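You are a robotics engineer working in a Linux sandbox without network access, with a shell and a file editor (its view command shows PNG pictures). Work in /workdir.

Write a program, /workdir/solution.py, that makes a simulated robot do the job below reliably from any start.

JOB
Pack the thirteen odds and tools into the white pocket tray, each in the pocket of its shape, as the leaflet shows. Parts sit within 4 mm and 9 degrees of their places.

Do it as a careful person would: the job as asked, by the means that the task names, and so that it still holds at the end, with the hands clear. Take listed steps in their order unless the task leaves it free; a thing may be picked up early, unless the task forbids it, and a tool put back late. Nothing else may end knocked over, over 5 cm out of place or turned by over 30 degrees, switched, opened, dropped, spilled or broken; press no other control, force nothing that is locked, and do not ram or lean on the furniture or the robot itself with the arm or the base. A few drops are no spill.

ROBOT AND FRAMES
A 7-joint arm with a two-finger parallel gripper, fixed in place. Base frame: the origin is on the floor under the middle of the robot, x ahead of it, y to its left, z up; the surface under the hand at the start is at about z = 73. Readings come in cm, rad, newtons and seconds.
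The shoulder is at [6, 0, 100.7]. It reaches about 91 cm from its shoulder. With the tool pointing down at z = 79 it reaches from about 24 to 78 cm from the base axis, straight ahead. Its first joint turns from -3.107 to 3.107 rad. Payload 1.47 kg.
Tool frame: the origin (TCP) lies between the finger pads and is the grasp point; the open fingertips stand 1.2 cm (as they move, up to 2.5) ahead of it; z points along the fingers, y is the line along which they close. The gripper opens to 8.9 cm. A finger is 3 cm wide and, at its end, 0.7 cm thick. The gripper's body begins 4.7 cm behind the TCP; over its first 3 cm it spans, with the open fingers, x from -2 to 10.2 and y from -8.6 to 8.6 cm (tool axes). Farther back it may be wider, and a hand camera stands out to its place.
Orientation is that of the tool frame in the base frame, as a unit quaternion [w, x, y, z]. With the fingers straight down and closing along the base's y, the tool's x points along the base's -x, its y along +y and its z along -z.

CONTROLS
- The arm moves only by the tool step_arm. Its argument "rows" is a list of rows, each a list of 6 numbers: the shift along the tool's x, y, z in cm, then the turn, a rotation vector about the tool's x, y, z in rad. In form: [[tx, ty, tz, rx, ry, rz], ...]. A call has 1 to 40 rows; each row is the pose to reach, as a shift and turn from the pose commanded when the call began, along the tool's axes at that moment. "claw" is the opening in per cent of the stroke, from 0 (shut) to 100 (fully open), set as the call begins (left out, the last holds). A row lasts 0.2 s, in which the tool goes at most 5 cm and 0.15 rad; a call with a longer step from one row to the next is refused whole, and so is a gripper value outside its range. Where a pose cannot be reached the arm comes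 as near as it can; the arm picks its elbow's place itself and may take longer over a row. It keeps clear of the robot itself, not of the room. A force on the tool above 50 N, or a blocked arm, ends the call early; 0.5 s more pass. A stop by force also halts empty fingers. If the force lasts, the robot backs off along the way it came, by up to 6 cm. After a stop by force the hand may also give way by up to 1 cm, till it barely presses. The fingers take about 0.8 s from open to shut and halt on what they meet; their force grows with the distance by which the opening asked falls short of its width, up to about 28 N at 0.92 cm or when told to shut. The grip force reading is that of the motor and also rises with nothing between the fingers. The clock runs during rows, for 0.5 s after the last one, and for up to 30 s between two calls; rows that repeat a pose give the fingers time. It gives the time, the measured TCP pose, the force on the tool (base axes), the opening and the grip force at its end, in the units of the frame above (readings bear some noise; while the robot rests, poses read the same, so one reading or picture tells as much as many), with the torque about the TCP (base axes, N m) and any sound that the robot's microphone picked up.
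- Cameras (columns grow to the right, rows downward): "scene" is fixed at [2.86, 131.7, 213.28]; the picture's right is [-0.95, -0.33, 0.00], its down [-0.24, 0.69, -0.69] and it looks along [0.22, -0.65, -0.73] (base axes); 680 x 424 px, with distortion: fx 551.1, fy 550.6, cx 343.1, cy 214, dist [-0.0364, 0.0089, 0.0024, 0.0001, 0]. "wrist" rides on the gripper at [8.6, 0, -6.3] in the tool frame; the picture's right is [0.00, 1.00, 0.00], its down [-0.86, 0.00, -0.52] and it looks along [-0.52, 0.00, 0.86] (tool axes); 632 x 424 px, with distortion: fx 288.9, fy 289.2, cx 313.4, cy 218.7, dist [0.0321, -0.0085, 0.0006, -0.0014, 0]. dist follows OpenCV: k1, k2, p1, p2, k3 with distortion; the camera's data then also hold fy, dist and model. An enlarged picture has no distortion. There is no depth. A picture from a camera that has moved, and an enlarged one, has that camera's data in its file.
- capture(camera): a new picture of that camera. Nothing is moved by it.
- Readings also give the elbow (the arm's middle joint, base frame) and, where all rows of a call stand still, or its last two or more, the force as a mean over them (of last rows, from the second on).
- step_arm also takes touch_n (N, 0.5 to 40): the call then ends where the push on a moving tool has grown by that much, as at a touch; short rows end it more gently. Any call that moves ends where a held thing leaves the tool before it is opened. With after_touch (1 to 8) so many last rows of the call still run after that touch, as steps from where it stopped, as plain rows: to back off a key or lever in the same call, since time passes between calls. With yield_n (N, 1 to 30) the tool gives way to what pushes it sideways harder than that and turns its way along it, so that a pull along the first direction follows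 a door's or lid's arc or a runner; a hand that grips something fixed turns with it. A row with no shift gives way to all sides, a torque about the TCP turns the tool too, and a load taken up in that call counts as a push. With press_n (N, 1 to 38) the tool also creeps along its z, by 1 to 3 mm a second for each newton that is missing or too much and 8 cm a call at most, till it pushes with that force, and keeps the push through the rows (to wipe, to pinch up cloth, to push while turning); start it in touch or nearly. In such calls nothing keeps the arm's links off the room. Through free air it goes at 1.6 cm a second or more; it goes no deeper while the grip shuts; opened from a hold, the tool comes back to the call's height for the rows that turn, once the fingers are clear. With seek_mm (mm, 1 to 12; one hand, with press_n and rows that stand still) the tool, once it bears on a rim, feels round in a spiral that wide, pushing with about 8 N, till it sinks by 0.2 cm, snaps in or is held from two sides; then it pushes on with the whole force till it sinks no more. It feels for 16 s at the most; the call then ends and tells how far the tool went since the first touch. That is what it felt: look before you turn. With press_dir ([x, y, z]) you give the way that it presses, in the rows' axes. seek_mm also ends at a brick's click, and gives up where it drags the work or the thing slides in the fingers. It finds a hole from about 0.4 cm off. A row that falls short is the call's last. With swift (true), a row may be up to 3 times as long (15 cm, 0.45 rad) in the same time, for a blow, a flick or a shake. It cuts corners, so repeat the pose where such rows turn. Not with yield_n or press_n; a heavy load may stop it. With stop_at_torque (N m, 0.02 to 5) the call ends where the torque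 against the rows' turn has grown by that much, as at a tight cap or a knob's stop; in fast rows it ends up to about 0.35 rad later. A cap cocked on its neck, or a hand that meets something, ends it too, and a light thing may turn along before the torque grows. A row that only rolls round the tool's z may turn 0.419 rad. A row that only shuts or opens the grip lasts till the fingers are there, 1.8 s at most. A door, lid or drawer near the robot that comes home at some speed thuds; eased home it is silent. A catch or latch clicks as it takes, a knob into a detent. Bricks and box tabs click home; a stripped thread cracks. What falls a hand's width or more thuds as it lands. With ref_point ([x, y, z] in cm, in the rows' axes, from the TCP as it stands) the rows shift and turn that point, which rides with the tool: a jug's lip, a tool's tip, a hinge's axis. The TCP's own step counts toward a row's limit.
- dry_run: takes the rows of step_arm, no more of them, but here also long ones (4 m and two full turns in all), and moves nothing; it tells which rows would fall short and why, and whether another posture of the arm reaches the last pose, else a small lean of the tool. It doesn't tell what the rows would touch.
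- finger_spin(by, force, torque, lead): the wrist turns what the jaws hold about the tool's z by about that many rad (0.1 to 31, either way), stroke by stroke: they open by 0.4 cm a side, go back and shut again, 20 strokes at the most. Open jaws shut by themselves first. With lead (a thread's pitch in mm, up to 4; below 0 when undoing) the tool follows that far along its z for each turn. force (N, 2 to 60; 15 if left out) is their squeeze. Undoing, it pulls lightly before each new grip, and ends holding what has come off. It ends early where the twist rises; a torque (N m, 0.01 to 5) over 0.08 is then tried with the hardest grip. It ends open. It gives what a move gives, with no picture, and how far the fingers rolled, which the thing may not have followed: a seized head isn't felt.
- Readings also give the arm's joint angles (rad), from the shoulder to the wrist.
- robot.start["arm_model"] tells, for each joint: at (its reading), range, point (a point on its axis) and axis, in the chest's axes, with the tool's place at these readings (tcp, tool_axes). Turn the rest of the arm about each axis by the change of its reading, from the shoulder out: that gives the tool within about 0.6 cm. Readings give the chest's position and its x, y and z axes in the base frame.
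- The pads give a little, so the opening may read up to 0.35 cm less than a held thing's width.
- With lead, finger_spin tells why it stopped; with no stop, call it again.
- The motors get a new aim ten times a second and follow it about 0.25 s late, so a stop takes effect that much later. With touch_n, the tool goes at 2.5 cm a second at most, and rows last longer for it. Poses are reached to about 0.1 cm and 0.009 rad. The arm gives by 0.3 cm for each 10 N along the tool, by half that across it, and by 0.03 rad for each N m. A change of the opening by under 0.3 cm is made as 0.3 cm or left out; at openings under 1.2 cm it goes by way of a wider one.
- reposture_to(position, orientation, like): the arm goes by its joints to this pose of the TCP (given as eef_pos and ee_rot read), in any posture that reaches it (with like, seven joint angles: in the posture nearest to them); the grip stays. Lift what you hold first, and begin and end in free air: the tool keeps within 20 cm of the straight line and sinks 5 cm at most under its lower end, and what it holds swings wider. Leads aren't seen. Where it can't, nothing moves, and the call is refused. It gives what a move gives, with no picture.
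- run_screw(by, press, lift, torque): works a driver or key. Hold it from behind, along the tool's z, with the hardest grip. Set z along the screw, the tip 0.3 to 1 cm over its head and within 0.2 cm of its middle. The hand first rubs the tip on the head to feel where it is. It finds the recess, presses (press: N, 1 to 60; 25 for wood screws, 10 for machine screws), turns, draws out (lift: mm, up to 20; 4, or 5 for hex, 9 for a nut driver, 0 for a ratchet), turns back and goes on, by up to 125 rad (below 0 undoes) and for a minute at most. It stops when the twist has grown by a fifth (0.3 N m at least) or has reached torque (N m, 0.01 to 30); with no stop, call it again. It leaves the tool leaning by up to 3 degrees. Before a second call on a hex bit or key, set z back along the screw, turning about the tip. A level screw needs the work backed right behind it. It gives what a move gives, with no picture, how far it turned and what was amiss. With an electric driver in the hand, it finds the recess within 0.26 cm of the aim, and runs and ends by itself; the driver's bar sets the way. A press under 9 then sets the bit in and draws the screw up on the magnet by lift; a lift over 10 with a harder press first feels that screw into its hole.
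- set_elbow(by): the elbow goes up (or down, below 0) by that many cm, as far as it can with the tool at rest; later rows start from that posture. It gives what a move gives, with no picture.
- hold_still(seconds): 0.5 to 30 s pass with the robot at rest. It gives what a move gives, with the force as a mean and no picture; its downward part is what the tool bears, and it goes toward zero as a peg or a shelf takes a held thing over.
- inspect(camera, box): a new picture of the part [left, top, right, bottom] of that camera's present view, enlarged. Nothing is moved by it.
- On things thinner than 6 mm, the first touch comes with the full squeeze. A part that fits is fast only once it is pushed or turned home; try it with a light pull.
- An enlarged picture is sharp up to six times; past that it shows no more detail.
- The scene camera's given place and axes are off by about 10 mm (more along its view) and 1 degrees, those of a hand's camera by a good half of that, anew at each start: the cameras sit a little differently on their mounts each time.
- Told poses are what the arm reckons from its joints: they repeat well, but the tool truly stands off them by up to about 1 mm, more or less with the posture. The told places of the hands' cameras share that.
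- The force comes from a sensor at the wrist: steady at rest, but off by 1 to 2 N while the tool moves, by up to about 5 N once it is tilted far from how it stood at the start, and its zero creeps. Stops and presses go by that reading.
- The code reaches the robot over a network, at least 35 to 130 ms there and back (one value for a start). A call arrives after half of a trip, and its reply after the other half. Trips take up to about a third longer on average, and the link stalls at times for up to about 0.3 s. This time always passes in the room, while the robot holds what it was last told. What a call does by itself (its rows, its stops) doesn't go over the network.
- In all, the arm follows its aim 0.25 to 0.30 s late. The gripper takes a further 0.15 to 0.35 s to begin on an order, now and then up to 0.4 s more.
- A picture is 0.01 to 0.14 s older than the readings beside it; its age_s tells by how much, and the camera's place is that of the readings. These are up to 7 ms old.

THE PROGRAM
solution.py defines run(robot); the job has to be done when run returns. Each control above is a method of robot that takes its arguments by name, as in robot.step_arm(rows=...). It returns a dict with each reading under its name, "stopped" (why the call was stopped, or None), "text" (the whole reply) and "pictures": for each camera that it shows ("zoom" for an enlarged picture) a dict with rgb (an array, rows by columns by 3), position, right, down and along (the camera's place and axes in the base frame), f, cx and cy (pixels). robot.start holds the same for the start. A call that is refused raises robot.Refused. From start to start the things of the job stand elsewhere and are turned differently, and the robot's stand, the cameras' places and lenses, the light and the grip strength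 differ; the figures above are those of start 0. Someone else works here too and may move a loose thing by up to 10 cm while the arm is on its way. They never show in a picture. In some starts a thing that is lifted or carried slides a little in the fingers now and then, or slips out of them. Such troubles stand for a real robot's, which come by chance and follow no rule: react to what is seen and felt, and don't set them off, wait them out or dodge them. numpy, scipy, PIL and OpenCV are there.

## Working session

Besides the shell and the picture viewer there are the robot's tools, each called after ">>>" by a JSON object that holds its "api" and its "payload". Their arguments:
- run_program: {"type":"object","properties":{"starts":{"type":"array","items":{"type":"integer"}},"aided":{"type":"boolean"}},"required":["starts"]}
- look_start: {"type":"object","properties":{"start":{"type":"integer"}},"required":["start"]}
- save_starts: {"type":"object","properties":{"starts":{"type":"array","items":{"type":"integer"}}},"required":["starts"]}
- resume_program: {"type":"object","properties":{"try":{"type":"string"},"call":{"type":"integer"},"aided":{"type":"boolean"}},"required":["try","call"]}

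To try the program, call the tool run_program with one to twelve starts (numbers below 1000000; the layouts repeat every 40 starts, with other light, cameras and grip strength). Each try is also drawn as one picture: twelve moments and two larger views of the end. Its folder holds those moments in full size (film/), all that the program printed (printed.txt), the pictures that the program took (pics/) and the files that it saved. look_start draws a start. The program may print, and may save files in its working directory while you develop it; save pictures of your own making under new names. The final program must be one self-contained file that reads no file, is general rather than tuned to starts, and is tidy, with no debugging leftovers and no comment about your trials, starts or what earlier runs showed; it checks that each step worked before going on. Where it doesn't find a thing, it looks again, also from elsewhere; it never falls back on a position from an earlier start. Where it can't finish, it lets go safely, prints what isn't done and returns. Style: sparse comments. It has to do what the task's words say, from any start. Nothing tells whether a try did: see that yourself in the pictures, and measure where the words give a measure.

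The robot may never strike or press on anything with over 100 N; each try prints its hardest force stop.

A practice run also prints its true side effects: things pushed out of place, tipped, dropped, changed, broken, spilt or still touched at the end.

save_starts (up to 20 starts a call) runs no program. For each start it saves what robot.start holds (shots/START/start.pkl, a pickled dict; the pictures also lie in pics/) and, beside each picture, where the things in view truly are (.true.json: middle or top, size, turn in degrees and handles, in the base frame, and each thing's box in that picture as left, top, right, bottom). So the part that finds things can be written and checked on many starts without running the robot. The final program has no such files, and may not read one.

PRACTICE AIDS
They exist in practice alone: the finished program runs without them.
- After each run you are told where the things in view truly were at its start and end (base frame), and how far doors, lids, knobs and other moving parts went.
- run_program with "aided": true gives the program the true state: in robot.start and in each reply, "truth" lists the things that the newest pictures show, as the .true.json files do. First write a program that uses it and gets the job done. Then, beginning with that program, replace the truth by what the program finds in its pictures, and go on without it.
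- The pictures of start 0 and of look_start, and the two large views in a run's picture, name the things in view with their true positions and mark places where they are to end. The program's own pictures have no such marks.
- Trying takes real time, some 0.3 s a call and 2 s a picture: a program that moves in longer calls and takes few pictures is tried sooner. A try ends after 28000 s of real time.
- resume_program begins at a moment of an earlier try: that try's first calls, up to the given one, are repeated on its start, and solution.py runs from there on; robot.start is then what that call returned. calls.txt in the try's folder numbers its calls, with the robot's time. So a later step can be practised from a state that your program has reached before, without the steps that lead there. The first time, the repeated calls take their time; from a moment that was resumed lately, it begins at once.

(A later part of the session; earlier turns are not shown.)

```bash
cd /workdir; free -m | head -2; for s in 67 75 77; do echo $s $(ls runs/032_start$s 2>/dev/null | tr '\n' ' ') $(ls runs/032_start$s/pics 2>/dev/null | wc -l); done; for s in 62 64 65 72 74; do python dev/judge.py 032_start$s; grep -h "aerial\|BROKE\|REFUSED\|short\|slipped\|no move\|no room\|drag\|down False\|False [0-9]" runs/032_start$s/trace.txt | grep -v lowered | cut -c1-130; done
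```

```text
               total        used        free      shared  buff/cache   available
Mem:            3984         324        3710          13         149        3660
67 pics printed.txt solution.py 28
75 pics printed.txt solution.py 28
77 pics printed.txt solution.py 28
032_start62 ALL IN (0.25) order ok {'slipped': 1, 'slid': 1, 'lowered': 21, 'short': 1} cpu 109 calls 444
26 aerial 0.52 [36.4 37.1 72.9]
303 short stopped in row 5: the held thing left the tool; the commande [-25.48   5.44  -6.75] [ 0.01  0.01 -3.09]
303 slipped battery
310 move battery False 7.6 (0, 0) [ 0.45 51.1  76.2  -0.11  0.53  0.21] [ 0.32 47.98 76.1   1.01  0.2   1.77]
032_start64 ALL IN (0.20) order ok {'slipped': 3, 'slid': 2, 'lowered': 13, 'short': 3} cpu 114 calls 429
26 aerial 0.54 [ 6.6 59.1 72.9]
63 short stopped in row 7: the held thing left the tool; the commande [29.99 13.26  0.  ] [0.01 0.   0.92]
63 slipped brush
129 short stopped in row 5: the held thing left the tool; the commande [-17.11  32.02  -1.98] [ 0.   -0.01 -0.18]
129 slipped fuse holder
364 short stopped in row 11: the held thing left the tool; the command [-12.73  -4.28  -0.07] [ 0.   -0.    0.63]
364 slipped second capacitor
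032_start65 ['marker 0.2cm 0deg tilt 10'] order ok {'slipped': 1, 'slid': 2, 'lowered': 15, 'reposture': 2, 'short': 1} cpu 105 calls 431
26 aerial 0.67 [10.  48.6 72.9]
309 short stopped in row 9: the held thing left the tool; the commande [13.15 11.62 -1.82] [-0.    0.    0.36]
309 slipped first capacitor
316 move first capacitor False 1.2 (0, 0) [ 0.08 63.28 76.22 -0.   -0.    0.89] [ 0.01 59.   76.23 -0.   -0.    1.57]
321 move first capacitor False 6.3 (0, 0) [ 0.07 62.58 75.9   0.81 -0.64  0.9 ] [-0.08 59.93 76.11 -0.44  0.31  0.95]
032_start72 ALL IN (0.20) order ok {'slid': 2, 'lowered': 13} cpu 100 calls 369
26 aerial 0.56 [ 6.6 59.2 73. ]
032_start74 ALL IN (0.22) order ok {'slid': 1, 'lowered': 16, 'tray lost': 2} cpu 109 calls 395
26 aerial 0.54 [36.3 37.  73. ]
```

```bash
cd /workdir && wc -l src/*.py && cat build.sh && cat src/c_vision.py
```

```text
   180 src/a_geom.py
    49 src/b_colours.py
    54 src/b_models.py
   114 src/b_parts.py
   193 src/c_vision.py
    99 src/c_wtable.py
   186 src/c_zfind.py
   172 src/d_arm.py
   347 src/e_plan.py
   648 src/f_job.py
  2042 total
#!/bin/sh
cd /workdir && cat src/*.py > dev/lib.py
[ "$1" = sol ] && python dev/strip.py
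[ "$1" = dev ] && cat dev/lib.py dev/log_tail.py dev/run_tail.py > solution.py
exit 0


# ---------------------------------------------------------------- pictures

class View:
    """One picture and its camera. fix is the camera's true pose in the frame that the robot reports."""

    def __init__(self, picture, fix=None):
        self.rgb = np.ascontiguousarray(picture["rgb"][..., :3])
        self.smooth = cv2.GaussianBlur(self.rgb.astype(np.float32), (0, 0), 0.7)
        self.size = np.array(self.rgb.shape[1::-1])
        self.f = float(picture["f"])
        self.focal = np.array([self.f, picture.get("fy", self.f)])
        self.centre = np.array([picture["cx"], picture["cy"]])
        self.dist = np.array(picture.get("dist", np.zeros(5)), float)
        self.told = frame(picture["right"], picture["down"], picture["along"], picture["position"])
        self.pose = self.told if fix is None else self.told @ fix
        self.blind = np.zeros(self.rgb.shape[:2], np.uint8)
        self.known = np.zeros_like(self.blind)
        self.odds_cache = {}

    @property
    def eye(self):
        return self.pose[:3, 3]

    def project(self, points):
        local = (np.asarray(points) - self.eye) @ self.pose[:3, :3]
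        depth = np.maximum(local[..., 2], 0.5)
        x, y = np.clip(local[..., 0] / depth, -9, 9), np.clip(local[..., 1] / depth, -9, 9)
        if self.dist.any():
            k1, k2, p1, p2, k3 = self.dist
            r = np.minimum(x * x + y * y, 2.5)
            gain = 1 + r * (k1 + r * (k2 + r * k3))
            x, y = (x * gain + 2 * p1 * x * y + p2 * (r + 2 * x * x), y * gain + p1 * (r + 2 * y * y) + 2 * p2 * x * y)
        return np.stack([x, y], -1) * self.focal + self.centre

    def on_level(self, pixels, z):
        """Where these pixels' rays meet the level z."""
        flat = (np.array(pixels, float).reshape(-1, 1, 2) - self.centre) / self.focal
        flat = cv2.undistortPoints(flat, np.eye(3), self.dist).reshape(-1, 2)
        rays = np.column_stack([flat, np.ones(len(flat))]) @ self.pose[:3, :3].T
        return self.eye + rays * ((z - self.eye[2]) / np.minimum(rays[:, 2], -0.05))[:, None]

    def pick(self, image, uv):
        col = np.clip(uv[..., 0] + 0.5, 0, self.size[0] - 1).astype(int)
        row = np.clip(uv[..., 1] + 0.5, 0, self.size[1] - 1).astype(int)
        return image[row, col]

    def sees(self, uv):
        return ((uv > 2) & (uv < self.size - 3)).all(-1) & (self.pick(self.blind, uv) == 0)

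    def sample(self, uv, image=None):
        uv = uv.astype(np.float32)
        return cv2.remap(self.smooth if image is None else image, uv[..., 0], uv[..., 1], cv2.INTER_LINEAR,
                         borderMode=cv2.BORDER_REPLICATE)

    def cover(self, mask, points):
        hull = cv2.convexHull(np.clip(self.project(points), -3000, 3000).astype(np.int32))
        cv2.fillConvexPoly(mask, hull, 1)

    def without(self, loops):
        """A copy that is blind to these closed lines."""
        view = copy.copy(self)
        view.blind = self.blind.copy()
        lines = [np.linspace(loop, np.roll(loop, -1, 0), 6, axis=1).reshape(-1, 3) for loop in loops]
        cv2.polylines(view.blind, [(16 * self.project(line)).astype(np.int32) for line in lines], True, 1, 3, shift=4)
        return view

    def against(self, ground):
        """A copy in which colours have to stand out from the pixels of this mask."""
        view = copy.copy(self)
        view.known, view.odds_cache = 1 - ground, {}
        return view

    def odds(self, colour, lit=0.5):
        """Per pixel, the log odds that it shows this material rather than just anything in the picture."""
        if not self.odds_cache:
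            cells = colour_cell(self.smooth)
            common = np.bincount(cells[(self.blind | self.known) == 0], minlength=np.prod(CELLS)).astype(np.float32)
            common = blur_cells(common / max(common.sum(), 1))
            self.odds_cache.update(cells=cells, common=common + 0.05 / len(common))
        if (colour, lit) not in self.odds_cache:
            share = np.clip(lit, 0.04, 0.96)
            table = np.log(np.array([1 - share, share]) @ PALETTE[colour] / self.odds_cache["common"] + 1e-9)
            self.odds_cache[colour, lit] = np.clip(table, -3, 3).astype(np.float32)[self.odds_cache["cells"]]
        return self.odds_cache[colour, lit]


def hidden(eye, points, things, grow=0.1):
    """Which points lie behind one of these (shape, pose) pairs."""
    out = np.zeros(len(points), bool)
    rays = points - eye
    for shape, T in things:
        to_middle = apply(T, shape.middle) - eye
        near = np.linalg.norm(np.cross(unit(rays), to_middle), axis=1) < shape.radius + grow
        if near.any():
            out[near] |= shape.cast(apply(inv(T), eye), rays[near] @ T[:3, :3], grow)[0] < 1
    return out


def find_edges(view, uv, normal, reach, colours=None):
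    """Looks along each normal for an edge: between the given colours, or else from dark to bright."""
    s = np.arange(-np.ceil(reach) - 2, np.ceil(reach) + 2.1, 0.5)
    line = uv[:, None] + s[:, None] * normal[:, None]
    rgb = view.sample(line)
    step = rgb[:, 4:] - rgb[:, :-4]
    level = (rgb[:, 4:] + rgb[:, :-4]).mean(2) / 2
    size = np.maximum(step.min(2), 0) * 1.7 if colours is None else np.linalg.norm(step, axis=2)
    strength = size / np.sqrt(level + 30) * 11
    worth = np.log(np.minimum(strength, 70) + 1e-3) - 0.5 * (s[2:-2] / (0.7 * reach)) ** 2
    fits = np.zeros_like(size)
    if colours is None:
        bright = rgb.min(2)
        fits = -6 * np.maximum(0, 0.9 - bright[:, 4:] / (bright[:, len(s) // 2:].max(1, keepdims=True) + 1))
    else:
        for own, sign in ((0, -1), (1, 1)):
            for colour in set(colours[own]) - {-1}:
                rows = colours[own] == colour
                inner, outer = (view.pick(view.odds(colour), line[rows, 2:-2] + k * sign * normal[rows, None])
                                for k in (2.0, -2.5))
                fits[rows] += 0.35 * np.minimum(inner, 1) + 0.25 * np.clip(inner - outer, -2, 3)
    worth += fits
    worth[:, 1:-1][(size[:, 1:-1] < size[:, 2:]) | (size[:, 1:-1] < size[:, :-2])] = -99
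    k = worth[:, 1:-1].argmax(1) + 1
    i = np.arange(len(k))
    a, b, c = size[i, k - 1], size[i, k], size[i, k + 1]
    offset = s[k + 2] + 0.25 * np.clip((a - c) / np.minimum(a - 2 * b + c, -1e-6), -1, 1)
    found = uv + offset[:, None] * normal
    weight = np.clip((strength[i, k] - 7) / 18, 0, 1) * np.clip(1 + fits[i, k], 0, 1) * (worth[i, k] > -50)
    return found, weight * view.sees(found)


class Fit:
    """A pose, the share of its visible outline that the pictures bear out, and how many points of it show."""

    def __init__(self, T, support=0.0, seen=0):
        self.T, self.support, self.seen = T, support, seen
        self.rating = self.visible = 0.0


def match_outline(view, model, T, reach, things):
    """The model's visible outline points, each with its normal in the picture, the edge found there and its trust."""
    local, across, colours = model.outline(apply(inv(T), view.eye), view.f, 420)
    points = apply(T, local)
    uv = view.project(points)
    keep = view.sees(uv)
    keep[keep] = ~hidden(view.eye, points[keep], things)
    if keep.sum() < 8:
        return None
    points, uv, across = points[keep], uv[keep], across[keep] @ T[:3, :3].T
    normal = unit(view.project(points + 0.02 * across) - uv)
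    if colours is None:
        along = unit(view.project(points + 0.02 * np.cross(across, T[:3, 2])) - uv)
        normal = unit(normal - along * (normal * along).sum(1, keepdims=True))
    return local[keep], normal, *find_edges(view, uv, normal, reach, None if colours is None else colours[:, keep])


def fit_pose(views, model, prior, spread, reach, things=(), base=None):
    """Moves a model onto the edges in these pictures. spread: the shifts and turns to expect, in the frame base."""
    middle = apply(prior, model.middle)
    base = pose(middle) if base is None else base
    spin = np.r_[0, 0, 0, base[:3, :3].T @ prior[:3, :3] @ model.axis]
    firm = np.diag(1 / np.array(spread, float) ** 2) + 1e5 * np.outer(spin, spin)
    scales = np.array([view.f / np.linalg.norm(middle - view.eye) for view in views])
    finest = np.maximum(1.6, 0.035 * scales)
    widest = np.maximum(reach * scales, finest)
    count = 2 + int(np.log(widest / finest).max() / 0.4)
    x = np.zeros(6)

    def placed(x):
        return base @ pose(x[:3], x[3:]) @ inv(base) @ prior

    def misses(x):
        return np.concatenate([((views[k].project(apply(placed(x), local)) - found) * normal).sum(1)
                               for k, (local, normal, found, _) in matches.items()])

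    for reaches in [*np.geomspace(widest, finest, count), finest]:
        matches = {k: match for k, view in enumerate(views)
                   if (match := match_outline(view, model, placed(x), reaches[k], things))}
        if not matches:
            return Fit(placed(x))
        source = np.concatenate([np.full(len(match[0]), k) for k, match in matches.items()])
        trust = np.concatenate([match[3] for match in matches.values()])
        miss = misses(x)
        slope = np.column_stack([(misses(x + d) - miss) / 1e-4 for d in np.eye(6) * 1e-4])
        noise = (np.maximum(0.5, 0.02 * scales[source]) * np.maximum(1, np.sqrt(np.bincount(source) / 60))[source])
        step = np.zeros(6)
        for _ in range(4):
            weight = trust / (1 + ((miss + slope @ step) / (0.35 * reaches[source])) ** 2) ** 2 / noise ** 2
            step = -np.linalg.solve(slope.T @ (slope * weight[:, None]) + firm, slope.T @ (weight * miss) + firm @ x)
        x = x + step
    close = np.exp(-0.5 * (misses(x) / (0.55 * finest[source])) ** 2)
    return Fit(placed(x), float((np.minimum(1, 2 * trust) * close).mean()), len(source))
```

```bash
cd /workdir && cat src/c_zfind.py && cat dev/t_mem.py
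```

```text
# ---------------------------------------------------------------- finding parts

PER_CM = 3.0
LYING = (1, 1, 0.06, 0.01, 0.01, 0.3)
ASKEW = (0.6, 0.6, 0.6, 0.25, 0.25, 0.25)
SEATED = (0.1, 0.1, 0.05, 0.005, 0.005, 0.03)
UPRIGHT = ((0, 0, 0),)


@functools.lru_cache(None)
def top_layers(part, tumble):
    """The part from above: for each material its colour, its height and a fine mask."""
    T = part.resting(tumble, np.zeros(3))
    half = int((part.radius + 1.2) * PER_CM)
    steps = np.arange(-3 * half - 1, 3 * half + 2) / (3 * PER_CM)
    spots = np.dstack([*np.meshgrid(steps, steps), np.zeros((len(steps),) * 2)]).reshape(-1, 3)
    t, solid = part.cast(apply(inv(T), 200 * UP), (spots - 200 * UP) @ T[:3, :3])
    colour = np.where(np.isfinite(t), part.colours[solid], -1)
    return [(c, np.median(200 * (1 - t[colour == c])), np.float32(colour == c).reshape(len(steps), -1))
            for c in set(colour) - {-1} if (colour == c).sum() > 20]


def edge_field(image):
    """How surely an edge runs through each pixel, as two maps: a vector at twice the edge's angle."""
    dx, dy = (np.atleast_3d(cv2.Sobel(image, -1, *order)) for order in ((1, 0), (0, 1)))
    field = ((dx + 1j * dy) ** 2).mean(2)
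    field /= np.abs(field) + 300
    return np.float32([field.real, field.imag])


@functools.lru_cache(None)
def top_patterns(part, tumble, yaw, by_edges):
    layers = top_layers(part, tumble)
    total = sum(mask.sum() ** 0.3 for _, _, mask in layers)
    patterns = []
    for _, _, mask in layers:
        size = len(mask)
        turned = cv2.warpAffine(mask, cv2.getRotationMatrix2D((size // 2,) * 2, -np.degrees(yaw), 1), (size, size))
        small = cv2.resize(turned, (size // 3,) * 2, interpolation=cv2.INTER_AREA)
        around = np.maximum(cv2.GaussianBlur(small, (0, 0), 0.6 * PER_CM) - small, 0)
        edges = edge_field(15 * small)
        pattern = edges / np.hypot(*edges).sum() if by_edges else [small / small.sum() - 0.5 * around / around.sum()]
        patterns += [layer * mask.sum() ** 0.3 / total for layer in pattern]
    return patterns


def sightings(view, part, level, tumble, centre, radius, mask, by_edges=False):
    """Where the picture, seen from above, is most like the part's top in its colours or its edges: (score, pose)."""
    low, high = centre[:2] - radius - part.radius - 1, centre[:2] + radius + part.radius + 1
    x, y = np.meshgrid(*(np.arange(a, b, 1 / PER_CM) for a, b in zip(low, high)))
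    maps = []
    for colour, height, _ in top_layers(part, tumble):
        uv = view.project(np.dstack([x, y, np.full_like(x, level + height)]))
        layers = edge_field(view.sample(uv)) if by_edges else [view.sample(uv, view.odds(colour, 1))]
        maps += [layer * (view.sees(uv) & (view.pick(mask, uv) == 0)) for layer in layers]
    turns = 1 if any(tumble) else part.turns
    yaws = np.arange(0, 2 * PI / turns - 0.01, PI / (40 if part.radius > 7 else 20 if part.radius > 5 else 12)) if turns else [0.0]
    scores = np.array([sum(cv2.filter2D(layer, -1, pattern)
                           for layer, pattern in zip(maps, top_patterns(part, tumble, yaw, by_edges))) for yaw in yaws])
    best = scores.max(0) * (np.hypot(x - centre[0], y - centre[1]) < radius)
    peaks = np.argwhere((best == maximum_filter(best, 7)) & (best > 0.3))
    lying = part.resting(tumble, np.zeros(3))
    return [(best[p], pose((x[p], y[p], level), (0, 0, yaws[scores[:, p[0], p[1]].argmax()])) @ lying)
            for p in sorted(map(tuple, peaks), key=lambda p: -best[p])[:8]]


def colour_votes(view, part, T, shifts, mask, floor=0.0):
    """For each shift in the picture and each point of the part's near side: the odds of its colour there."""
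    points, normals, colour = part.surface
    facing = (unit(apply(inv(T), view.eye) - points) * normals).sum(1)
    keep = (facing > 0.15) & (apply(T, points)[:, 2] > floor)
    kinds = 2 * colour[keep] + (normals[keep] @ T[2, :3] > 0.55)
    uv = view.project(apply(T, points[keep])) + shifts[:, None]
    seen = view.sees(uv) & (view.pick(mask, uv) == 0)
    votes = np.zeros(seen.shape, np.float32)
    for kind in set(kinds):
        votes[:, kinds == kind] = view.pick(view.odds(kind // 2, kind % 2), uv[:, kinds == kind])
    return votes * seen, seen, facing[keep], colour[keep]


def slide(view, part, T, mask):
    """Shifts a pose a little to where its colours agree best."""
    middle = apply(T, part.middle)
    shifts = (np.argwhere(np.ones((5, 5))) - 2) * 0.22 * view.f / np.linalg.norm(middle - view.eye)
    votes, _, facing, _ = colour_votes(view, part, T, shifts, mask)
    score = votes @ facing / facing.sum() - 0.02 * np.abs(np.argwhere(np.ones((5, 5))) - 2).sum(1)
    moved = view.on_level([view.project(middle) + shifts[score.argmax()]], middle[2])[0]
    return score.max(), shifted(T, moved - middle)


def judge(view, part, fit, mask, floor=0.0):
    """Rates a fit by its outline and its colours above the level floor, from 0 to 1."""
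    votes, seen, facing, colour = colour_votes(view, part, fit.T, np.zeros((1, 2)), mask, floor)
    weight = facing * seen[0]
    agree = np.clip(votes[0] / 2 + 0.75, 0, 1)
    each = [(agree @ (weight * (colour == c)) + 1) / (weight[colour == c].sum() + 2) for c in set(colour)]
    fit.visible = weight.sum() / max(facing.sum(), 1)
    fit.rating = fit.support * np.sqrt(agree @ weight / max(weight.sum(), 1) * min(each, default=0))
    fit.rating *= 1 if fit.T[2, 2] > 0.7 else 0.9
    return fit


def settle(part, T):
    """The same pose, with a rod rolled so that its z points up."""
    if part.kind != "rod":
        return T
    side = unit(np.cross(UP, T[:3, 0]))
    level = frame(T[:3, 0], side, np.cross(T[:3, 0], side), apply(T, part.middle))
    return level @ pose(-part.middle)


def read_marks(view, part, T):
    """Turns the pose about the part's axis to where its marks stand out most."""
    def contrast(P):
        mark, beside = (view.sample(view.project(apply(P, points))[None])[0] for points in part.marks)
        return np.linalg.norm(mark - (beside if part.turns else np.median(beside, axis=0)), axis=1).mean()

    yaws = [0, PI] if part.turns else np.linspace(-PI, PI, 60, endpoint=False) / part.repeats
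    return max((T @ pose(turn=(0, 0, yaw)) for yaw in yaws), key=contrast)


def read_ends(view, part, T):
    """Tells the part's top from its underside by whether the end that faces the camera shows the inlay."""
    facing = unit(view.eye - apply(T, part.middle)) @ T[:3, 2]
    T = T if facing > 0 else part.flipped(T)
    inlay, beside = (np.median(view.sample(view.project(apply(T, points))[None])[0], axis=0) for points in part.inlay)
    trace('ends', round(facing, 2), round(np.linalg.norm(inlay - beside) / np.linalg.norm(inlay + beside + 20), 2))
    return T if np.linalg.norm(inlay - beside) > 0.19 * np.linalg.norm(inlay + beside + 20) else part.flipped(T)


def read_roll(view, T):
    """How far the screwdriver has rolled from its rest, in which the black stripes are at its sides."""
    def greenness(angle):
        line = np.linspace((-5.8, 0, 0), (-2.2, 0, 0), 9) + 1.2 * np.array([0, np.cos(angle), 1 + np.sin(angle)])
        rgb = view.sample(view.project(apply(T, line))[None])[0]
        return np.median(rgb @ (-1, 2, -1) / (rgb.sum(1) + 15))

    green = [greenness(angle) for angle in np.radians(np.arange(30, 151, 10))]
    trace('roll', np.round(green, 1))
    return np.repeat((PI / 4, PI / 2, -PI / 4), (4, 5, 4))[np.argmin(green)] * (min(green) < 0.33 * max(green))


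def masked(view, things, before=None):
    """The pixels that these things cover; with before, only the parts that are nearer than that point."""
    mask = np.zeros_like(view.blind)
    for shape, T in things:
        if before is None or (isinstance(shape, Part) and
                              np.linalg.norm(apply(T, shape.middle) - view.eye) < np.linalg.norm(before - view.eye)):
            view.cover(mask, apply(T, shape.points))
    return mask


def fit_in_depth(views, part, T, things):
    """The best fit to two views of a part that may lie anyhow, and nearer or farther than this pose."""
    T = fit_pose(views[:1], part, T, ASKEW, 0.4, things).T
    ray = unit(apply(T, part.middle) - views[0].eye)
    return max((fit_pose(views, part, shifted(T, by * ray), ASKEW, 0.4, things) for by in (0, -0.9, 0.9, 1.8)),
               key=lambda fit: fit.support)


def guesses(view, part, level, centre, radius, mask, tumbles):
    return sorted((slide(view, part, T, mask) for tumble in tumbles
                   for _, T in sightings(view, part, level, tumble, centre, radius, mask)), key=lambda guess: -guess[0])


def search(view, part, level, centre, radius, things, tumbles=UPRIGHT):
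    """Fits of the part lying on this level within radius of centre."""
    mask = masked(view, things)
    fits = [judge(view, part, fit_pose([view], part, T, LYING, 0.4, things), mask)
            for score, T in guesses(view, part, level, centre, radius, mask, tumbles)[:3 + len(tumbles)] if score > -0.3]
    return [fit for fit in fits if fit.visible > 0.55]


def search_tray(view, part, tray, things):
    """Fits of the part lying anyhow on the tray, whose own colours and rims mustn't be taken for it."""
    mask = masked(view, things)
    on_tray = view.against(masked(view, [(TRAY_BULK, tray)]) & ~mask)
    view, tumbles = view.without(TRAY.rims(tray)), UPRIGHT + part.tumbles() + part.leanings()
    level = tray[2, 3] + TRAY_TOP
    by_edges = sorted((guess for tumble in tumbles for guess in sightings(view, part, level, tumble, tray[:3, 3], 19, mask, True)),
                      key=lambda guess: -guess[0])
    by_colour = guesses(on_tray, part, level, tray[:3, 3], 19, mask, tumbles)
    fits = [fit_pose([view], part, T, ASKEW, 0.4, things) for _, T in by_colour[:20] + by_edges[:8]]
    return [judge(view, part, fit, masked(view, things, apply(fit.T, part.middle))) for fit in fits]
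import sys,resource,time; sys.path.insert(0,'/workdir/dev')
import numpy,cv2,scipy.ndimage,scipy.optimize,scipy.spatial
rss('libs')
from surveys import *
rss('import')
s,sc,views,tr=next(surveys())
rss('views')
j=Job.__new__(Job); j.scene=sc
for it in sc.items: it.T=None
find_tray(views[0],73); rss('tray')
find_leaflet(views,sc.tray); rss('leaflet')
for v in views: j.mark_known(v)
leads=[]
for p in dict.fromkeys(i.part for i in sc.items):
    leads+=[l for v in views for l in j.scan(v,p)]; rss(NAME[p])
j.assign(leads,sc.items); sc.map_table(views); rss('map')
sc.items[6].T=None
j.scan(views[0],CHARGER,True); rss('fallen')
```

```bash
cd /workdir && cat src/f_job.py
```

```text
# ---------------------------------------------------------------- the job

TABLE_GUESS = 73.0
SEEN = 0.36
SURVEY = ((0, 41, 0), (0.35, 38, -0.4), (0.9, 42, -0.3), (0.5, 55, 0.15),
          (0, 57, 0.24), (-0.5, 55, 0.15), (-0.9, 42, -0.3), (-0.35, 38, -0.4))
SLIDES = ((0, 0), (0.5, 0), (1.1, 0), (0.4, 0.25), (0.4, -0.25), (0.4, 0.6), (0.4, -0.6))
NUDGES = ((0, 0), (0, 0), (0.14, 0), (-0.14, 0), (0, 0.12), (0, -0.12))


def trace(*a):
    pass


class Job:
    def __init__(self, robot):
        self.robot, self.arm, self.scene = robot, Arm(robot), Scene()
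        self.held = self.grip = None
        self.sway = self.hunts = 0

    # ------------------------------------------------ getting about

    def load_points(self, opening):
        points = hand_points(round(opening, 1))
        if self.held is None:
            return points
        return np.vstack([points, apply(self.grip, self.held.part.surface[0][::2])])

    def above(self, tool, opening, level):
        """The tool raised till all that it bears is above this level."""
        return shifted(tool, UP * max(0, level - apply(tool, self.load_points(opening))[:, 2].min()))

    def route(self, goal, opening):
        """Polar corners from here to the goal: up, across at a height that clears everything, and down."""
        scene, points = self.scene, self.load_points(max(opening, self.arm.opening))
        ends = self.arm.polar(), to_polar(goal)
        lowest = [apply(from_polar(end), points)[:, 2].min() - scene.table for end in ends]
        keep_low = self.held and all(item.T is not None for item in scene.items)
        best = None
        for height in (4.2, 6, 8.5, 11, 15)[0 if keep_low else 2:]:
            a, b = (end + np.eye(6)[2] * max(0, height - low) for end, low in zip(ends, lowest))
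            for radius in (99, 56, 44):
                corners = [a] + [np.r_[end[0], radius, end[2:]] for end in (a, b) if end[1] > radius] + [b]
                poses = [T for p, q in zip(corners, corners[1:]) for T in between(p, q, 1.5, 0.12)]
                gap = min(min(scene.clearance(apply(T, points), self.held), 4 * strain(T)[0]) for T in poses)
                if any(scene.cluttered(apply(T, points)) for T in poses):
                    gap = min(gap, 0)
                if best is None or gap > best[0] + 0.2:
                    best = gap, [a] + corners + [b, ends[1]]
                if gap > 1.3:
                    return best[1]
        return best[1]

    def travel(self, goal, opening=None):
        arm = self.arm
        if np.linalg.norm(goal[:2, 3] - arm.aim[:2, 3]) < 1.2 and angle_between(goal, arm.aim) < 0.1:
            guard = {"touch_n": 6} if self.held and goal[2, 3] < arm.aim[2, 3] else {}
            return arm.line(goal, opening=opening, **guard)
        for again in (False, True):
            if again and not self.unwind():
                break
            poses = arm.path(self.route(goal, opening or arm.opening))
            if arm.can_follow(poses):
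                return arm.follow(poses, opening)
        return False

    def unwind(self):
        """Takes the arm up into free air and there into its plain posture."""
        arm = self.arm
        polar = arm.polar()
        high = np.array([polar[0], 40, self.scene.table + 35, 0, 0, 0])
        arm.rise(4)
        arm.follow(arm.path(self.route(from_polar(high + np.eye(6)[5] * np.clip(polar[5], -2, 2)), arm.opening)))
        return arm.tool[2, 3] > self.scene.table + 20 and arm.reposture(high)

    def straighten(self):
        if self.arm.joints[5] < 0 or abs(self.arm.joints[4]) > 1.3:
            self.unwind()
        self.arm.raise_elbow()

    def station(self, bearing, radius, lean, height=32):
        return from_polar([bearing, radius, self.scene.table + height, 0, -CAMERA_PITCH - lean, 0])

    def station_over(self, T, height, aside=0, back=0):
        bearing, radius = to_polar(T)[:2]
        near = np.clip(radius, 34 + back, 60)
        return self.station(bearing + aside / near, near - back, max(-0.55, (radius - near) / 45 - 0.28), height)

    def look(self, box=None):
        view = self.arm.look(box)
        self.mark_known(view)
        return view

    def mark_known(self, view):
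        view.known[:] = 0
        if self.scene.leaflet is not None:
            view.cover(view.known, apply(self.scene.leaflet, LEAFLET.points))
        view.cover(view.known, apply(self.scene.tray, TRAY_BULK.points))
        view.odds_cache.clear()

    def zoom(self, view, points):
        uv = view.project(points)
        half = np.clip(np.abs(uv - uv.mean(0)).max(0) + 15, view.size / 11, view.size / 2)
        middle = np.clip(uv.mean(0), half, view.size - half)
        return self.look([*(middle - half), *(middle + half)])

    def look_twice(self, view):
        """This view and one from beside it, so that heights can be told."""
        arm, scene = self.arm, self.scene
        level = self.above(arm.aim, arm.opening, scene.table + 8.5)
        goals = [shifted(level, 8 * side * unit(arm.aim[:3, 1] * (1, 1, 0))) for side in (1, -1)]
        goal = min(goals, key=lambda T: scene.room_cost(T, arm.opening) + posture_cost(T)
                   + 0.01 * np.linalg.norm((T - scene.tray)[:2, 3]))
        poses = straight(arm.aim, level, 2) + straight(level, goal, 2)
        if scene.room_cost(goal, arm.opening) < np.inf and arm.can_follow(poses) and arm.follow(poses):
            return [view, self.look()]
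        return [view]

    # ------------------------------------------------ the first look round

    def survey(self):
        arm, scene = self.arm, self.scene
        start = [View(picture) for picture in self.robot.start["pictures"].values()]
        scene.tray = upright(best_tray(find_tray(view, TABLE_GUESS) for view in start).T, TABLE_GUESS)
        high = arm.polar()
        high[1:3] = min(high[1], 45), max(high[2], scene.table + 31)
        arm.follow(arm.path([high]), STROKE, settle=0)
        views = self.look_round(to_polar(scene.tray)[0])
        fit = best_tray(find_tray(view, scene.table) for view in views[::4])
        if fit.support < 0.5:
            views += self.look_round(-to_polar(scene.tray)[0])
            fit = best_tray(find_tray(view, scene.table) for view in views)
        if fit.support < 0.5:
            return False
        scene.tray = upright(fit.T, scene.table)
        close = self.calibrate(views)
        for view in views + close:
            view.pose = view.told @ arm.fix
            self.mark_known(view)
        scene.leaflet = find_leaflet(views, scene.tray)
        for view in views + close:
            self.mark_known(view)
        parts = dict.fromkeys(item.part for item in scene.items)
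        self.assign([lead for part in parts for view in views for lead in self.scan(view, part)], scene.items)
        for view in close:
            self.refresh([view])
        rating, _, T = max((lead for view in views for lead in self.scan(view, AERIAL)),
                           key=lambda lead: lead[0], default=(0, None, None))
        scene.aerial = T if rating > SEEN - 0.04 else None
        trace('aerial', round(rating, 2), T is not None and T[:3, 3].round(1))
        for item in scene.items:
            if item.T is None:
                self.hunt(item, fallen=False)
        scene.map_table(views)
        return True

    def look_round(self, bearing):
        views = []
        for turn, radius, lean in SURVEY:
            self.arm.follow(self.arm.path([to_polar(self.station(bearing + turn, radius, lean))]))
            if not views:
                self.arm.raise_elbow()
            views.append(self.arm.look())
        return views

    def calibrate(self, views):
        """Looks at the tray from four sides to learn how the camera really sits on the hand."""
        arm, scene = self.arm, self.scene
        for _ in range(3):
            bearing, radius = to_polar(scene.tray)[:2]
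            close = []
            for twist, height, lean in ((-2.2, 14, 0), (-1.1, 18, 0.3), (1.1, 18, 0.3), (2.2, 14, 0)):
                T = from_polar([bearing, radius - 2, scene.table + height, 0, 0, twist]) @ pose(turn=(0, lean, 0))
                arm.follow(arm.path([to_polar(T)]))
                close.append(arm.look())
            sightings = []
            for view in views + close:
                fit = Fit(scene.tray)
                for reach in (1.2, 0.2):
                    fit = fit_pose([view], TRAY, fit.T, (2, 2, 2, 0.03, 0.03, 0.05), reach)
                if fit.support > 0.6 and fit.seen > 180:
                    sightings.append((view, fit.T))
            if sum(view in close for view, _ in sightings) >= 3:
                arm.fix, scene.tray, left = calibrate(sightings, scene.tray)
                arm.mount = frame(*np.mean([inv(view.reading) @ view.told for view in close], 0)[:3].T)
                trace('calibrated', arm.fix[:3, 3].round(2), scene.tray[:3, 3].round(2), left.round(2))
                if np.sort(left)[-2] < 0.25:
                    break
            arm.follow(arm.path([to_polar(self.station(bearing, radius - 6, 0))]))
            views = [arm.look()]
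            scene.tray = upright(find_tray(views[0], scene.table).T, scene.table)
        return close

    def scan(self, view, part, fallen=False):
        """Looks for the part all over the picture; gives leads as (rating, part, pose)."""
        scene, tumbles = self.scene, UPRIGHT + part.tumbles() * fallen
        centre = view.on_level([view.centre], scene.table)[0]
        fits = search(view, part, scene.table, centre, 42, scene.things() + [(TRAY_BULK, scene.tray)], tumbles)
        if fallen:
            fits += [fit for fit in search_tray(view, part, scene.tray, scene.things())
                     if scene.over_tray(apply(fit.T, part.middle), 3)]
        return [(fit.rating * min(1, fit.visible + 0.2), part, fit.T) for fit in fits]

    def assign(self, leads, items, least=SEEN):
        """Gives the best leads to those of the items that are lost."""
        scene = self.scene
        for rating, part, T in sorted(leads, key=lambda lead: -lead[0]):
            middle = apply(T, part.middle)
            item = next((item for item in items if item.part is part and item.T is None), None)
            if (item and np.linalg.norm(middle - scene.tray[:3, 3]) < 62
                    and rating > least + 0.25 * sum(np.linalg.norm(middle - lead) < 2 for lead in item.false_leads)
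                    and all(shape.distance(apply(inv(P), middle[None]))[0] > 0.6 for shape, P in scene.things())):
                item.put(T, rating > 0.6)
                trace('found', item.name, round(rating, 2), middle.round(1), T[2, :3].round(1))

    # ------------------------------------------------ keeping track

    def sight_tray(self, views):
        """Brings the tray's pose up to date. None if too little of it shows, False if it isn't where it was."""
        scene = self.scene
        fit = fit_pose(views, TRAY, scene.tray, (0.5, 0.5, 0.08, 0.004, 0.004, 0.05), 0.35, scene.things())
        if fit.seen < 60:
            return None
        if fit.support < 0.5:
            trace('tray lost', round(fit.support, 2), fit.seen)
            return False
        scene.move_tray(upright(fit.T, scene.table))
        return fit

    def regain_tray(self):
        scene = self.scene
        for aside, back in ((0, 0), (12, 6), (-12, 6)):
            self.travel(self.station_over(scene.tray, 24, aside, back))
            view = self.arm.look()
            if self.held:
                view.cover(view.blind, apply(view.tool @ self.grip, self.held.part.points))
            fit = find_tray(view, scene.table, scene.load())
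            trace('tray again', round(fit.support, 2), fit.seen, (fit.T - scene.tray)[:3, 3].round(1))
            if fit.support > 0.5:
                scene.move_tray(upright(fit.T, scene.table))
                return True
        return False

    def sight(self, views, item, thorough):
        """The best fit of the item where it should be, or else near there; None if it can't be seen from here."""
        scene, part, view = self.scene, item.part, views[0]
        things = scene.things(item) + [(TRAY_BULK, scene.tray)]
        mask = masked(view, things, apply(item.T, part.middle))
        if judge(view, part, Fit(item.T), mask).visible < 0.5:
            return None
        plain = [view.without(TRAY.rims(scene.tray)) for view in views] if scene.near_tray(item) else views
        fit = (fit_in_depth(plain, part, item.T, things) if len(views) > 1
               else fit_pose(plain, part, item.T, LYING, 0.4, things))
        fit.rating = max(judge(view, part, fit, mask).rating, 0.8 * fit.support * item.sure)
        if fit.rating > SEEN + 0.1:
            return fit
        fits = search(view, part, scene.table, item.T[:3, 3], 15, things, UPRIGHT + part.tumbles() * thorough)
        if len(views) > 1:
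            leads = sorted(search_tray(view, part, scene.tray, scene.things(item)), key=lambda lead: -lead.rating)
            fits += [judge(view, part, fit_in_depth(plain, part, lead.T, things), mask) for lead in leads[:2]]
        return max([fit] + fits, key=lambda fit: fit.rating)

    def refresh(self, views, first=None):
        """Checks the tray and the loose parts near the hand; the first counts as lost if it isn't there."""
        scene = self.scene
        if self.sight_tray(views) is False:
            self.regain_tray()
            return False
        for item in sorted(scene.items, key=lambda item: item is not first):
            if item.T is None or item.packed or item is self.held:
                continue
            if item is not first and np.linalg.norm((item.T - views[0].tool)[:2, 3]) > 24:
                continue
            fit = self.sight(views if item is first else views[:1], item, item is first)
            trace('sight', item.name, fit and (round(fit.rating, 2), round(fit.support, 2), round(fit.visible, 2), (fit.T - item.T)[:3, 3].round(2))) if item is first or fit and (fit.rating < SEEN + 0.1 or np.linalg.norm((fit.T - item.T)[:3, 3]) > 1) else 0
            if fit and fit.rating > SEEN - 0.1 * (item.sure and np.linalg.norm((fit.T - item.T)[:3, 3]) < 0.5):
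                item.put(fit.T, item.sure or item is first)
            elif item is first:
                item.false_leads.append(apply(item.T, item.part.middle))
                item.T = None
        return True

    def look_closely(self, item, view):
        """Reads from an enlarged picture which way up and round the part is, if that is open. True if it did."""
        part, scene = item.part, self.scene
        facing = abs(unit(view.eye - apply(item.T, part.middle)) @ item.T[:3, 2])
        ends, marks = not item.ends_read and facing > 0.4, part.marks and not item.marks_read and item.T[2, 2] > 0.9
        if not (ends or marks):
            return False
        view = self.zoom(view, apply(item.T, part.points))
        T = fit_pose([view], part, item.T, LYING, 0.15, scene.things(item) + [(TRAY_BULK, scene.tray)]).T
< truncated lines 294-348 >
..., beyond)
                    or self.first_in_reach(item, scene.moves_aside(item, arm.aim), beyond))
            if move or again or not beyond or not self.unwind():
                trace('no move', item.name, item.T[:3, 3].round(1), item.T[2, :3].round(2)) if not move else 0
                return move

    def close_in(self, item):
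        """Brings the open fingers just over the part, as often as it takes; returns the move that then holds."""
        scene, part = self.scene, item.part
        move, low, stuck = None, False, False
        for _ in range(10):
            move, planned = move or self.choose(item), item.T
            top = apply(planned, part.points)[:, 2].max()
            if move:
                level = top + 0.8 if low else max(top + 2, scene.table + 8.5)
                arrived = self.travel(self.above(move.pick(planned), move.opening, level), move.opening)
            elif stuck:
                if not (part is BRUSH and item.T[2, 2] < 0.7 and self.drag(item, tipping=True)):
                    self.drag(item, tipping=False)
                return None
            else:
                arrived, low, stuck = self.travel(self.station_over(planned, 14), STROKE), False, True
            if not arrived:
                move, low = None, False
                continue
            views = [self.look()]
            if not low and scene.near_tray(item):
                views = self.look_twice(views[0])
            if not self.refresh(views, item):
                move, low = None, False
            elif item.T is None or len(views) > 1 and self.accept(item, views[-1]):
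                return None
            elif (self.look_closely(item, views[-1]) or move is None
                  or np.linalg.norm((item.T - planned)[:3, 3]) > 1 or angle_between(item.T, planned) > 0.15
                  or not low and self.note_roll(item, views[0])):
                move, low = None, False
            elif item.roll and not scene.near_tray(item) and self.drag(item, tipping=True):
                return None
            elif scene.pick_cost(item, item.T, move)[0] == np.inf:
                move, low = None, True
            elif low:
                return move
            else:
                low = True
        return None

    def note_roll(self, item, view):
        """Reads whether the screwdriver has rolled, unless that can't be put right; True if this is news."""
        before = item.roll
        item.roll = read_roll(view, item.T) if item.part is SCREWDRIVER and item.times_rolled < 8 else 0
        item.times_rolled += item.roll != 0
        return bool(item.roll) != bool(before)

    def drag(self, item, tipping):
        """Draws the part a little way, or tips it over, with the shut fingertips; False if there is no way to."""
        arm = self.arm
        for tool, way in self.scene.drags(item, arm.aim, tipping)[:6]:
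            if self.travel(shifted(tool, 2 * UP), 0):
                trace('drag', item.name, way.round(1))
                arm.line(shifted(tool, -0.8 * UP), step=0.3, touch_n=3)
                arm.line(shifted(arm.aim, way), step=0.25, press_n=4, press_dir=(-arm.aim[2, :3]).tolist(), touch_n=15)
                arm.rise(7)
                item.T, item.roll = None, 0
                return True
        return False

    def take(self, item, move):
        """Goes down and grips; True if the fingers then hold the part."""
        arm = self.arm
        pick = move.pick(item.T)
        arm.line(shifted(pick, UP * (arm.aim - pick)[2, 3]), settle=0)
        down = arm.line(pick, step=0.4, touch_n=5)
        if not down and (arm.tool - pick)[2, 3] < 0.5:
            down = arm.rise(0.15)
        trace('down', down, (arm.tool - pick)[:3, 3].round(2))
        if down:
            arm.slipped_at = None
            arm.grip(0)
            trace('gripped', arm.opening, move.width)
            least = min(move.width, np.ptp(item.part.body, axis=1) @ np.abs(move.hand[:3, 1]))
            if least - 0.55 < arm.opening < move.width + 0.4:
                move.width = min(move.width, arm.opening + 0.2)
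                self.sight_grip(self.look(), item, move)
                return True
            arm.grip(move.opening)
        self.back_off(item)
        return False

    def sight_grip(self, view, item, move):
        """Notes how the part sits in the fingers, which have centred it and turned it into line."""
        part, pads = item.part, pad_frame(view.tool, move.width)
        T = view.tool @ inv(move.hand)
        off = apply(move.swung(item.T), part.middle) - apply(T, part.middle)
        T = shifted(T, off - pads[:3, 1] * (off @ pads[:3, 1]))
        turn, lean = np.abs(move.skew)
        spread = (0.08 + 0.3 * turn + lean, 0.03, 0.04 + lean, 0.004, 0.005 + 0.2 * lean, 0.005)
        fit = fit_pose([view], part, T, spread, 0.2 + 0.3 * turn + lean, base=pads)
        trace('in hand', round(fit.support, 2), fit.seen, (fit.T - T)[:3, 3].round(2), turn_of(fit.T @ inv(T)).round(3))
        self.held, self.grip = item, inv(view.tool) @ (fit.T if fit.support > 0.4 else T)
        self.sway = np.linalg.norm(view.tool[:2, 2])

    def back_off(self, item):
        level = max(apply(item.T, item.part.points)[:, 2].max() + 1.5, self.scene.table + 8.5)
        self.arm.line(self.above(self.arm.aim, self.arm.opening, level), step=1.2)

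    # ------------------------------------------------ setting it down

    def holds(self, move):
        return self.arm.opening > move.width - 0.7 and self.arm.slipped_at is None

    def sight_held(self, view):
        """Checks whether the part has sunk in the fingers, or swung round the pads."""
        part, T, pads = self.held.part, view.tool @ self.grip, pad_frame(view.tool, self.arm.opening)
        aside = 0.03 + 0.3 * (self.sway + np.linalg.norm(view.tool[:2, 2]))
        best = fit_pose([view], part, T, (0.03, 0.02, 0.02, 0.003, 0.005, 0.003), 0.1).support
        trace('held', round(best, 2))
        for drop, pitch in SLIDES:
            if best > (0.42 if pitch else 0.75):
                break
            guess = pads @ pose((0, 0, -drop), (0, pitch, 0)) @ inv(pads) @ T
            spread = (aside + 0.2, 0.015, 0.4, 0.003, 0.12, 0.003) if pitch else (aside, 0.015, 0.4, 0.003, 0.015, 0.003)
            fit = fit_pose([view], part, guess, spread, 0.3, base=pads)
            sunk = (apply(T, part.middle) - apply(fit.T, part.middle))[2]
            if fit.support > best + 0.25 or fit.support > best + 0.1 and sunk > 0.12 and not pitch:
                best, self.grip = fit.support, inv(view.tool) @ fit.T
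                trace('  slid', round(best, 2), (apply(inv(pads) @ fit.T, part.middle) - apply(inv(pads) @ T, part.middle)).round(2), turn_of(inv(pads) @ fit.T @ inv(T) @ pads).round(3))
        self.held.T = self.held.last = view.tool @ self.grip

    def deliver(self, item, move):
        """Carries the part over its target, lines it up by sight and lowers it; True if it went down all the way."""
        arm, scene = self.arm, self.scene
        floor = scene.table + TRAY_TOP if move.home else apply(move.target, item.part.points)[:, 2].min()
        nudges, gap = list(NUDGES), 2.0 if all(other.T is not None for other in scene.items) else 6.0
        goal = scene.target(move) @ inv(self.grip)
        for _ in range(14):
            arrived = self.travel(self.above(goal, move.width, floor + gap))
            if not self.holds(move) or not nudges or arm.stopped:
                return False
            view = self.look()
            self.sight_held(view)
            tray = self.sight_tray([view])
            if move.home and not tray:
                if not self.regain_tray():
                    return False
                goal, gap = scene.target(move) @ inv(self.grip), 2.0
                continue
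            target = tray.T @ move.target if move.home else move.target
            goal = target @ inv(self.grip)
            raised = scene.headroom(goal, move.width, move.home)
            if posture_cost(goal) + scene.place_cost(item, goal, move, 0.2) == np.inf:
                trace('no room', round(raised, 2))
                return False
            miss = np.linalg.norm((apply(target, item.part.points) - apply(item.T, item.part.points))[:, :2], axis=1).max()
            trace('line up', round(miss, 2), round(tray.support, 2) if tray else tray)
            if not arrived or miss > 0.3 or gap > 1:
                gap = 0.5 if miss < 1.5 else 2.0
                continue
            end = shifted(goal, np.r_[(goal[:2, :2] @ nudges.pop(0)), raised])
            arm.line(self.above(end, move.width, floor + 0.4), settle=1)
            arm.line(end, step=0.14, touch_n=4)
            short = (arm.tool - end)[2, 3]
            trace('lowered', round(short, 2), bool(arm.stopped), 'to seat', round(raised, 2), (arm.tool - end)[:2, 3].round(2))
            item.T = item.last = arm.tool @ self.grip
            entered = item.part.depth - raised - short
            if not move.home or entered > (0.2 if short < 0.35 else 0.45 * item.part.depth):
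                return self.holds(move)
        return False

    def set_down(self, item, move, origin):
        """Puts a part that can't be delivered back where it lay, or failing that straight down."""
        arm = self.arm
        if not self.deliver(item, Move(move.hand, move.width, move.skew, origin)) and self.holds(move):
            goal = self.above(shifted(arm.aim, np.r_[(origin @ move.hand - arm.aim)[:2, 3], -99]), move.width, self.scene.table)
            self.travel(shifted(goal, 4 * UP))
            arm.line(shifted(arm.aim, UP * (goal - arm.aim)[2, 3]), step=0.3, touch_n=3)
            item.T = item.last = arm.tool @ self.grip

    def accept(self, item, view):
        """Counts the part as packed if it lies in its pocket, the right way round."""
        scene = self.scene
        if scene.is_home(item):
            self.look_closely(item, view)
        item.packed = scene.is_home(item)
        if item.packed:
            item.T = item.last = scene.seat(item)
        return item.packed

    def seated(self, views, item):
        """Whether the pictures show the part home in its pocket; if not, notes where it is."""
        scene, part = self.scene, item.part
        seat, things = scene.seat(item), scene.things(item) + [(TRAY_BULK, scene.tray)]

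        def rated(prior, spread, reach):
            fit = fit_pose(views, part, prior, spread, reach, things)
            return max(judge(view, part, fit, masked(view, things, apply(fit.T, part.middle)), scene.table + TRAY_TOP).rating
                       for view in views), settle(part, fit.T)

        rating, T = rated(seat, SEATED, 0.25)
        trace('seated', item.name, round(rating, 2), (T - seat)[:3, 3].round(2))
        for lift in (0, 0.5, 1) if rating < 0.5 else ():
            other = rated(shifted(seat, lift * part.depth * UP), ASKEW, 0.5)
            if other[0] > max(rating + 0.1, 0.48):
                rating, T = other
                trace('  askew', round(rating, 2), (T - seat)[:3, 3].round(2), turn_of(inv(seat) @ T).round(2))
        item.T = item.last = T
        if rating > 0.4:
            return self.accept(item, views[-1])
        item.T, item.packed = None, False
        return False

    def check(self, item):
        views = self.look_twice(self.look())
        if self.sight_tray(views) is False and self.regain_tray():
            views = self.look_twice(self.look())
        return self.seated(views, item)

    def carry(self, item, move):
        """Takes the part to its target, lets go, and sees what became of it."""
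        arm, origin = self.arm, move.swung(item.T)
        delivered = self.deliver(item, move)
        if not delivered and self.holds(move):
            item.failed_picks.append(origin @ move.hand)
            self.set_down(item, move, origin)
        slipped = not self.holds(move)
        self.held = None
        if slipped:
            trace('slipped', item.name)
            item.T = item.last = (arm.tool if arm.slipped_at is None else arm.slipped_at) @ self.grip
        if slipped or origin[2, 2] < 0.9:
            item.doubt()
        arm.grip(move.width + 1.0)
        self.back_off(item)
        if move.home and (delivered or np.linalg.norm((item.T - self.scene.target(move))[:2, 3]) < 2):
            self.check(item)
        elif slipped:
            item.T = None

    def pack(self, item):
        vain_hunts = 0
        for _ in range(14):
            if item.packed or vain_hunts == 2:
                return
            self.straighten()
            if item.T is None and not self.hunt(item):
                vain_hunts += 1
            elif move := self.close_in(item):
                if self.take(item, move):
                    self.carry(item, move)
                else:
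                    item.failed_picks.append(move.pick(item.T))

    def inspect(self):
        """Looks over the packed tray once more."""
        self.straighten()
        for _ in range(2):
            views = []
            for aside in (-6, 6):
                self.travel(self.station_over(self.scene.tray, 18, aside), STROKE)
                views.append(self.look())
            if self.sight_tray(views) or not self.regain_tray():
                break
        for item in self.scene.items:
            if item.packed:
                self.seated(views, item)

    def let_go(self):
        """Sets down whatever the fingers hold, straight below them, and lifts the hand clear."""
        arm, item = self.arm, self.held
        if item:
            goal = self.above(shifted(arm.aim, -99 * UP), arm.opening, self.scene.table)
            arm.line(goal, step=0.3, touch_n=3)
            arm.grip(min(arm.opening + 1.2, STROKE))
            item.T, item.last, self.held = None, arm.tool @ self.grip, None
        arm.line(self.above(arm.aim, arm.opening, self.scene.table + 12), step=1.2)

    def attempt(self, step, *items):
        """Runs a step; if it breaks off, says why and leaves the hand empty and clear."""
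        try:
            return step(*items)
        except (self.robot.Refused, ArithmeticError, LookupError, TypeError, ValueError) as error:
            trace('BROKE', __import__('traceback').format_exc())
            print(f"Broke off: {step.__name__}", *(item.name for item in items), f"({error})")
            if self.scene.tray is not None:
                self.let_go()

    def run(self):
        items = self.scene.items
        if not (self.attempt(self.survey) or self.attempt(self.survey)):
            print("Not done: the tray isn't to be found.")
            return
        for _ in range(3):
            for item in items:
                self.attempt(self.pack, item)
            self.attempt(self.inspect)
            if all(item.packed for item in items):
                return
        print("Not done:", ", ".join(item.name for item in items if not item.packed))


def run(robot):
    Job(robot).run()
```

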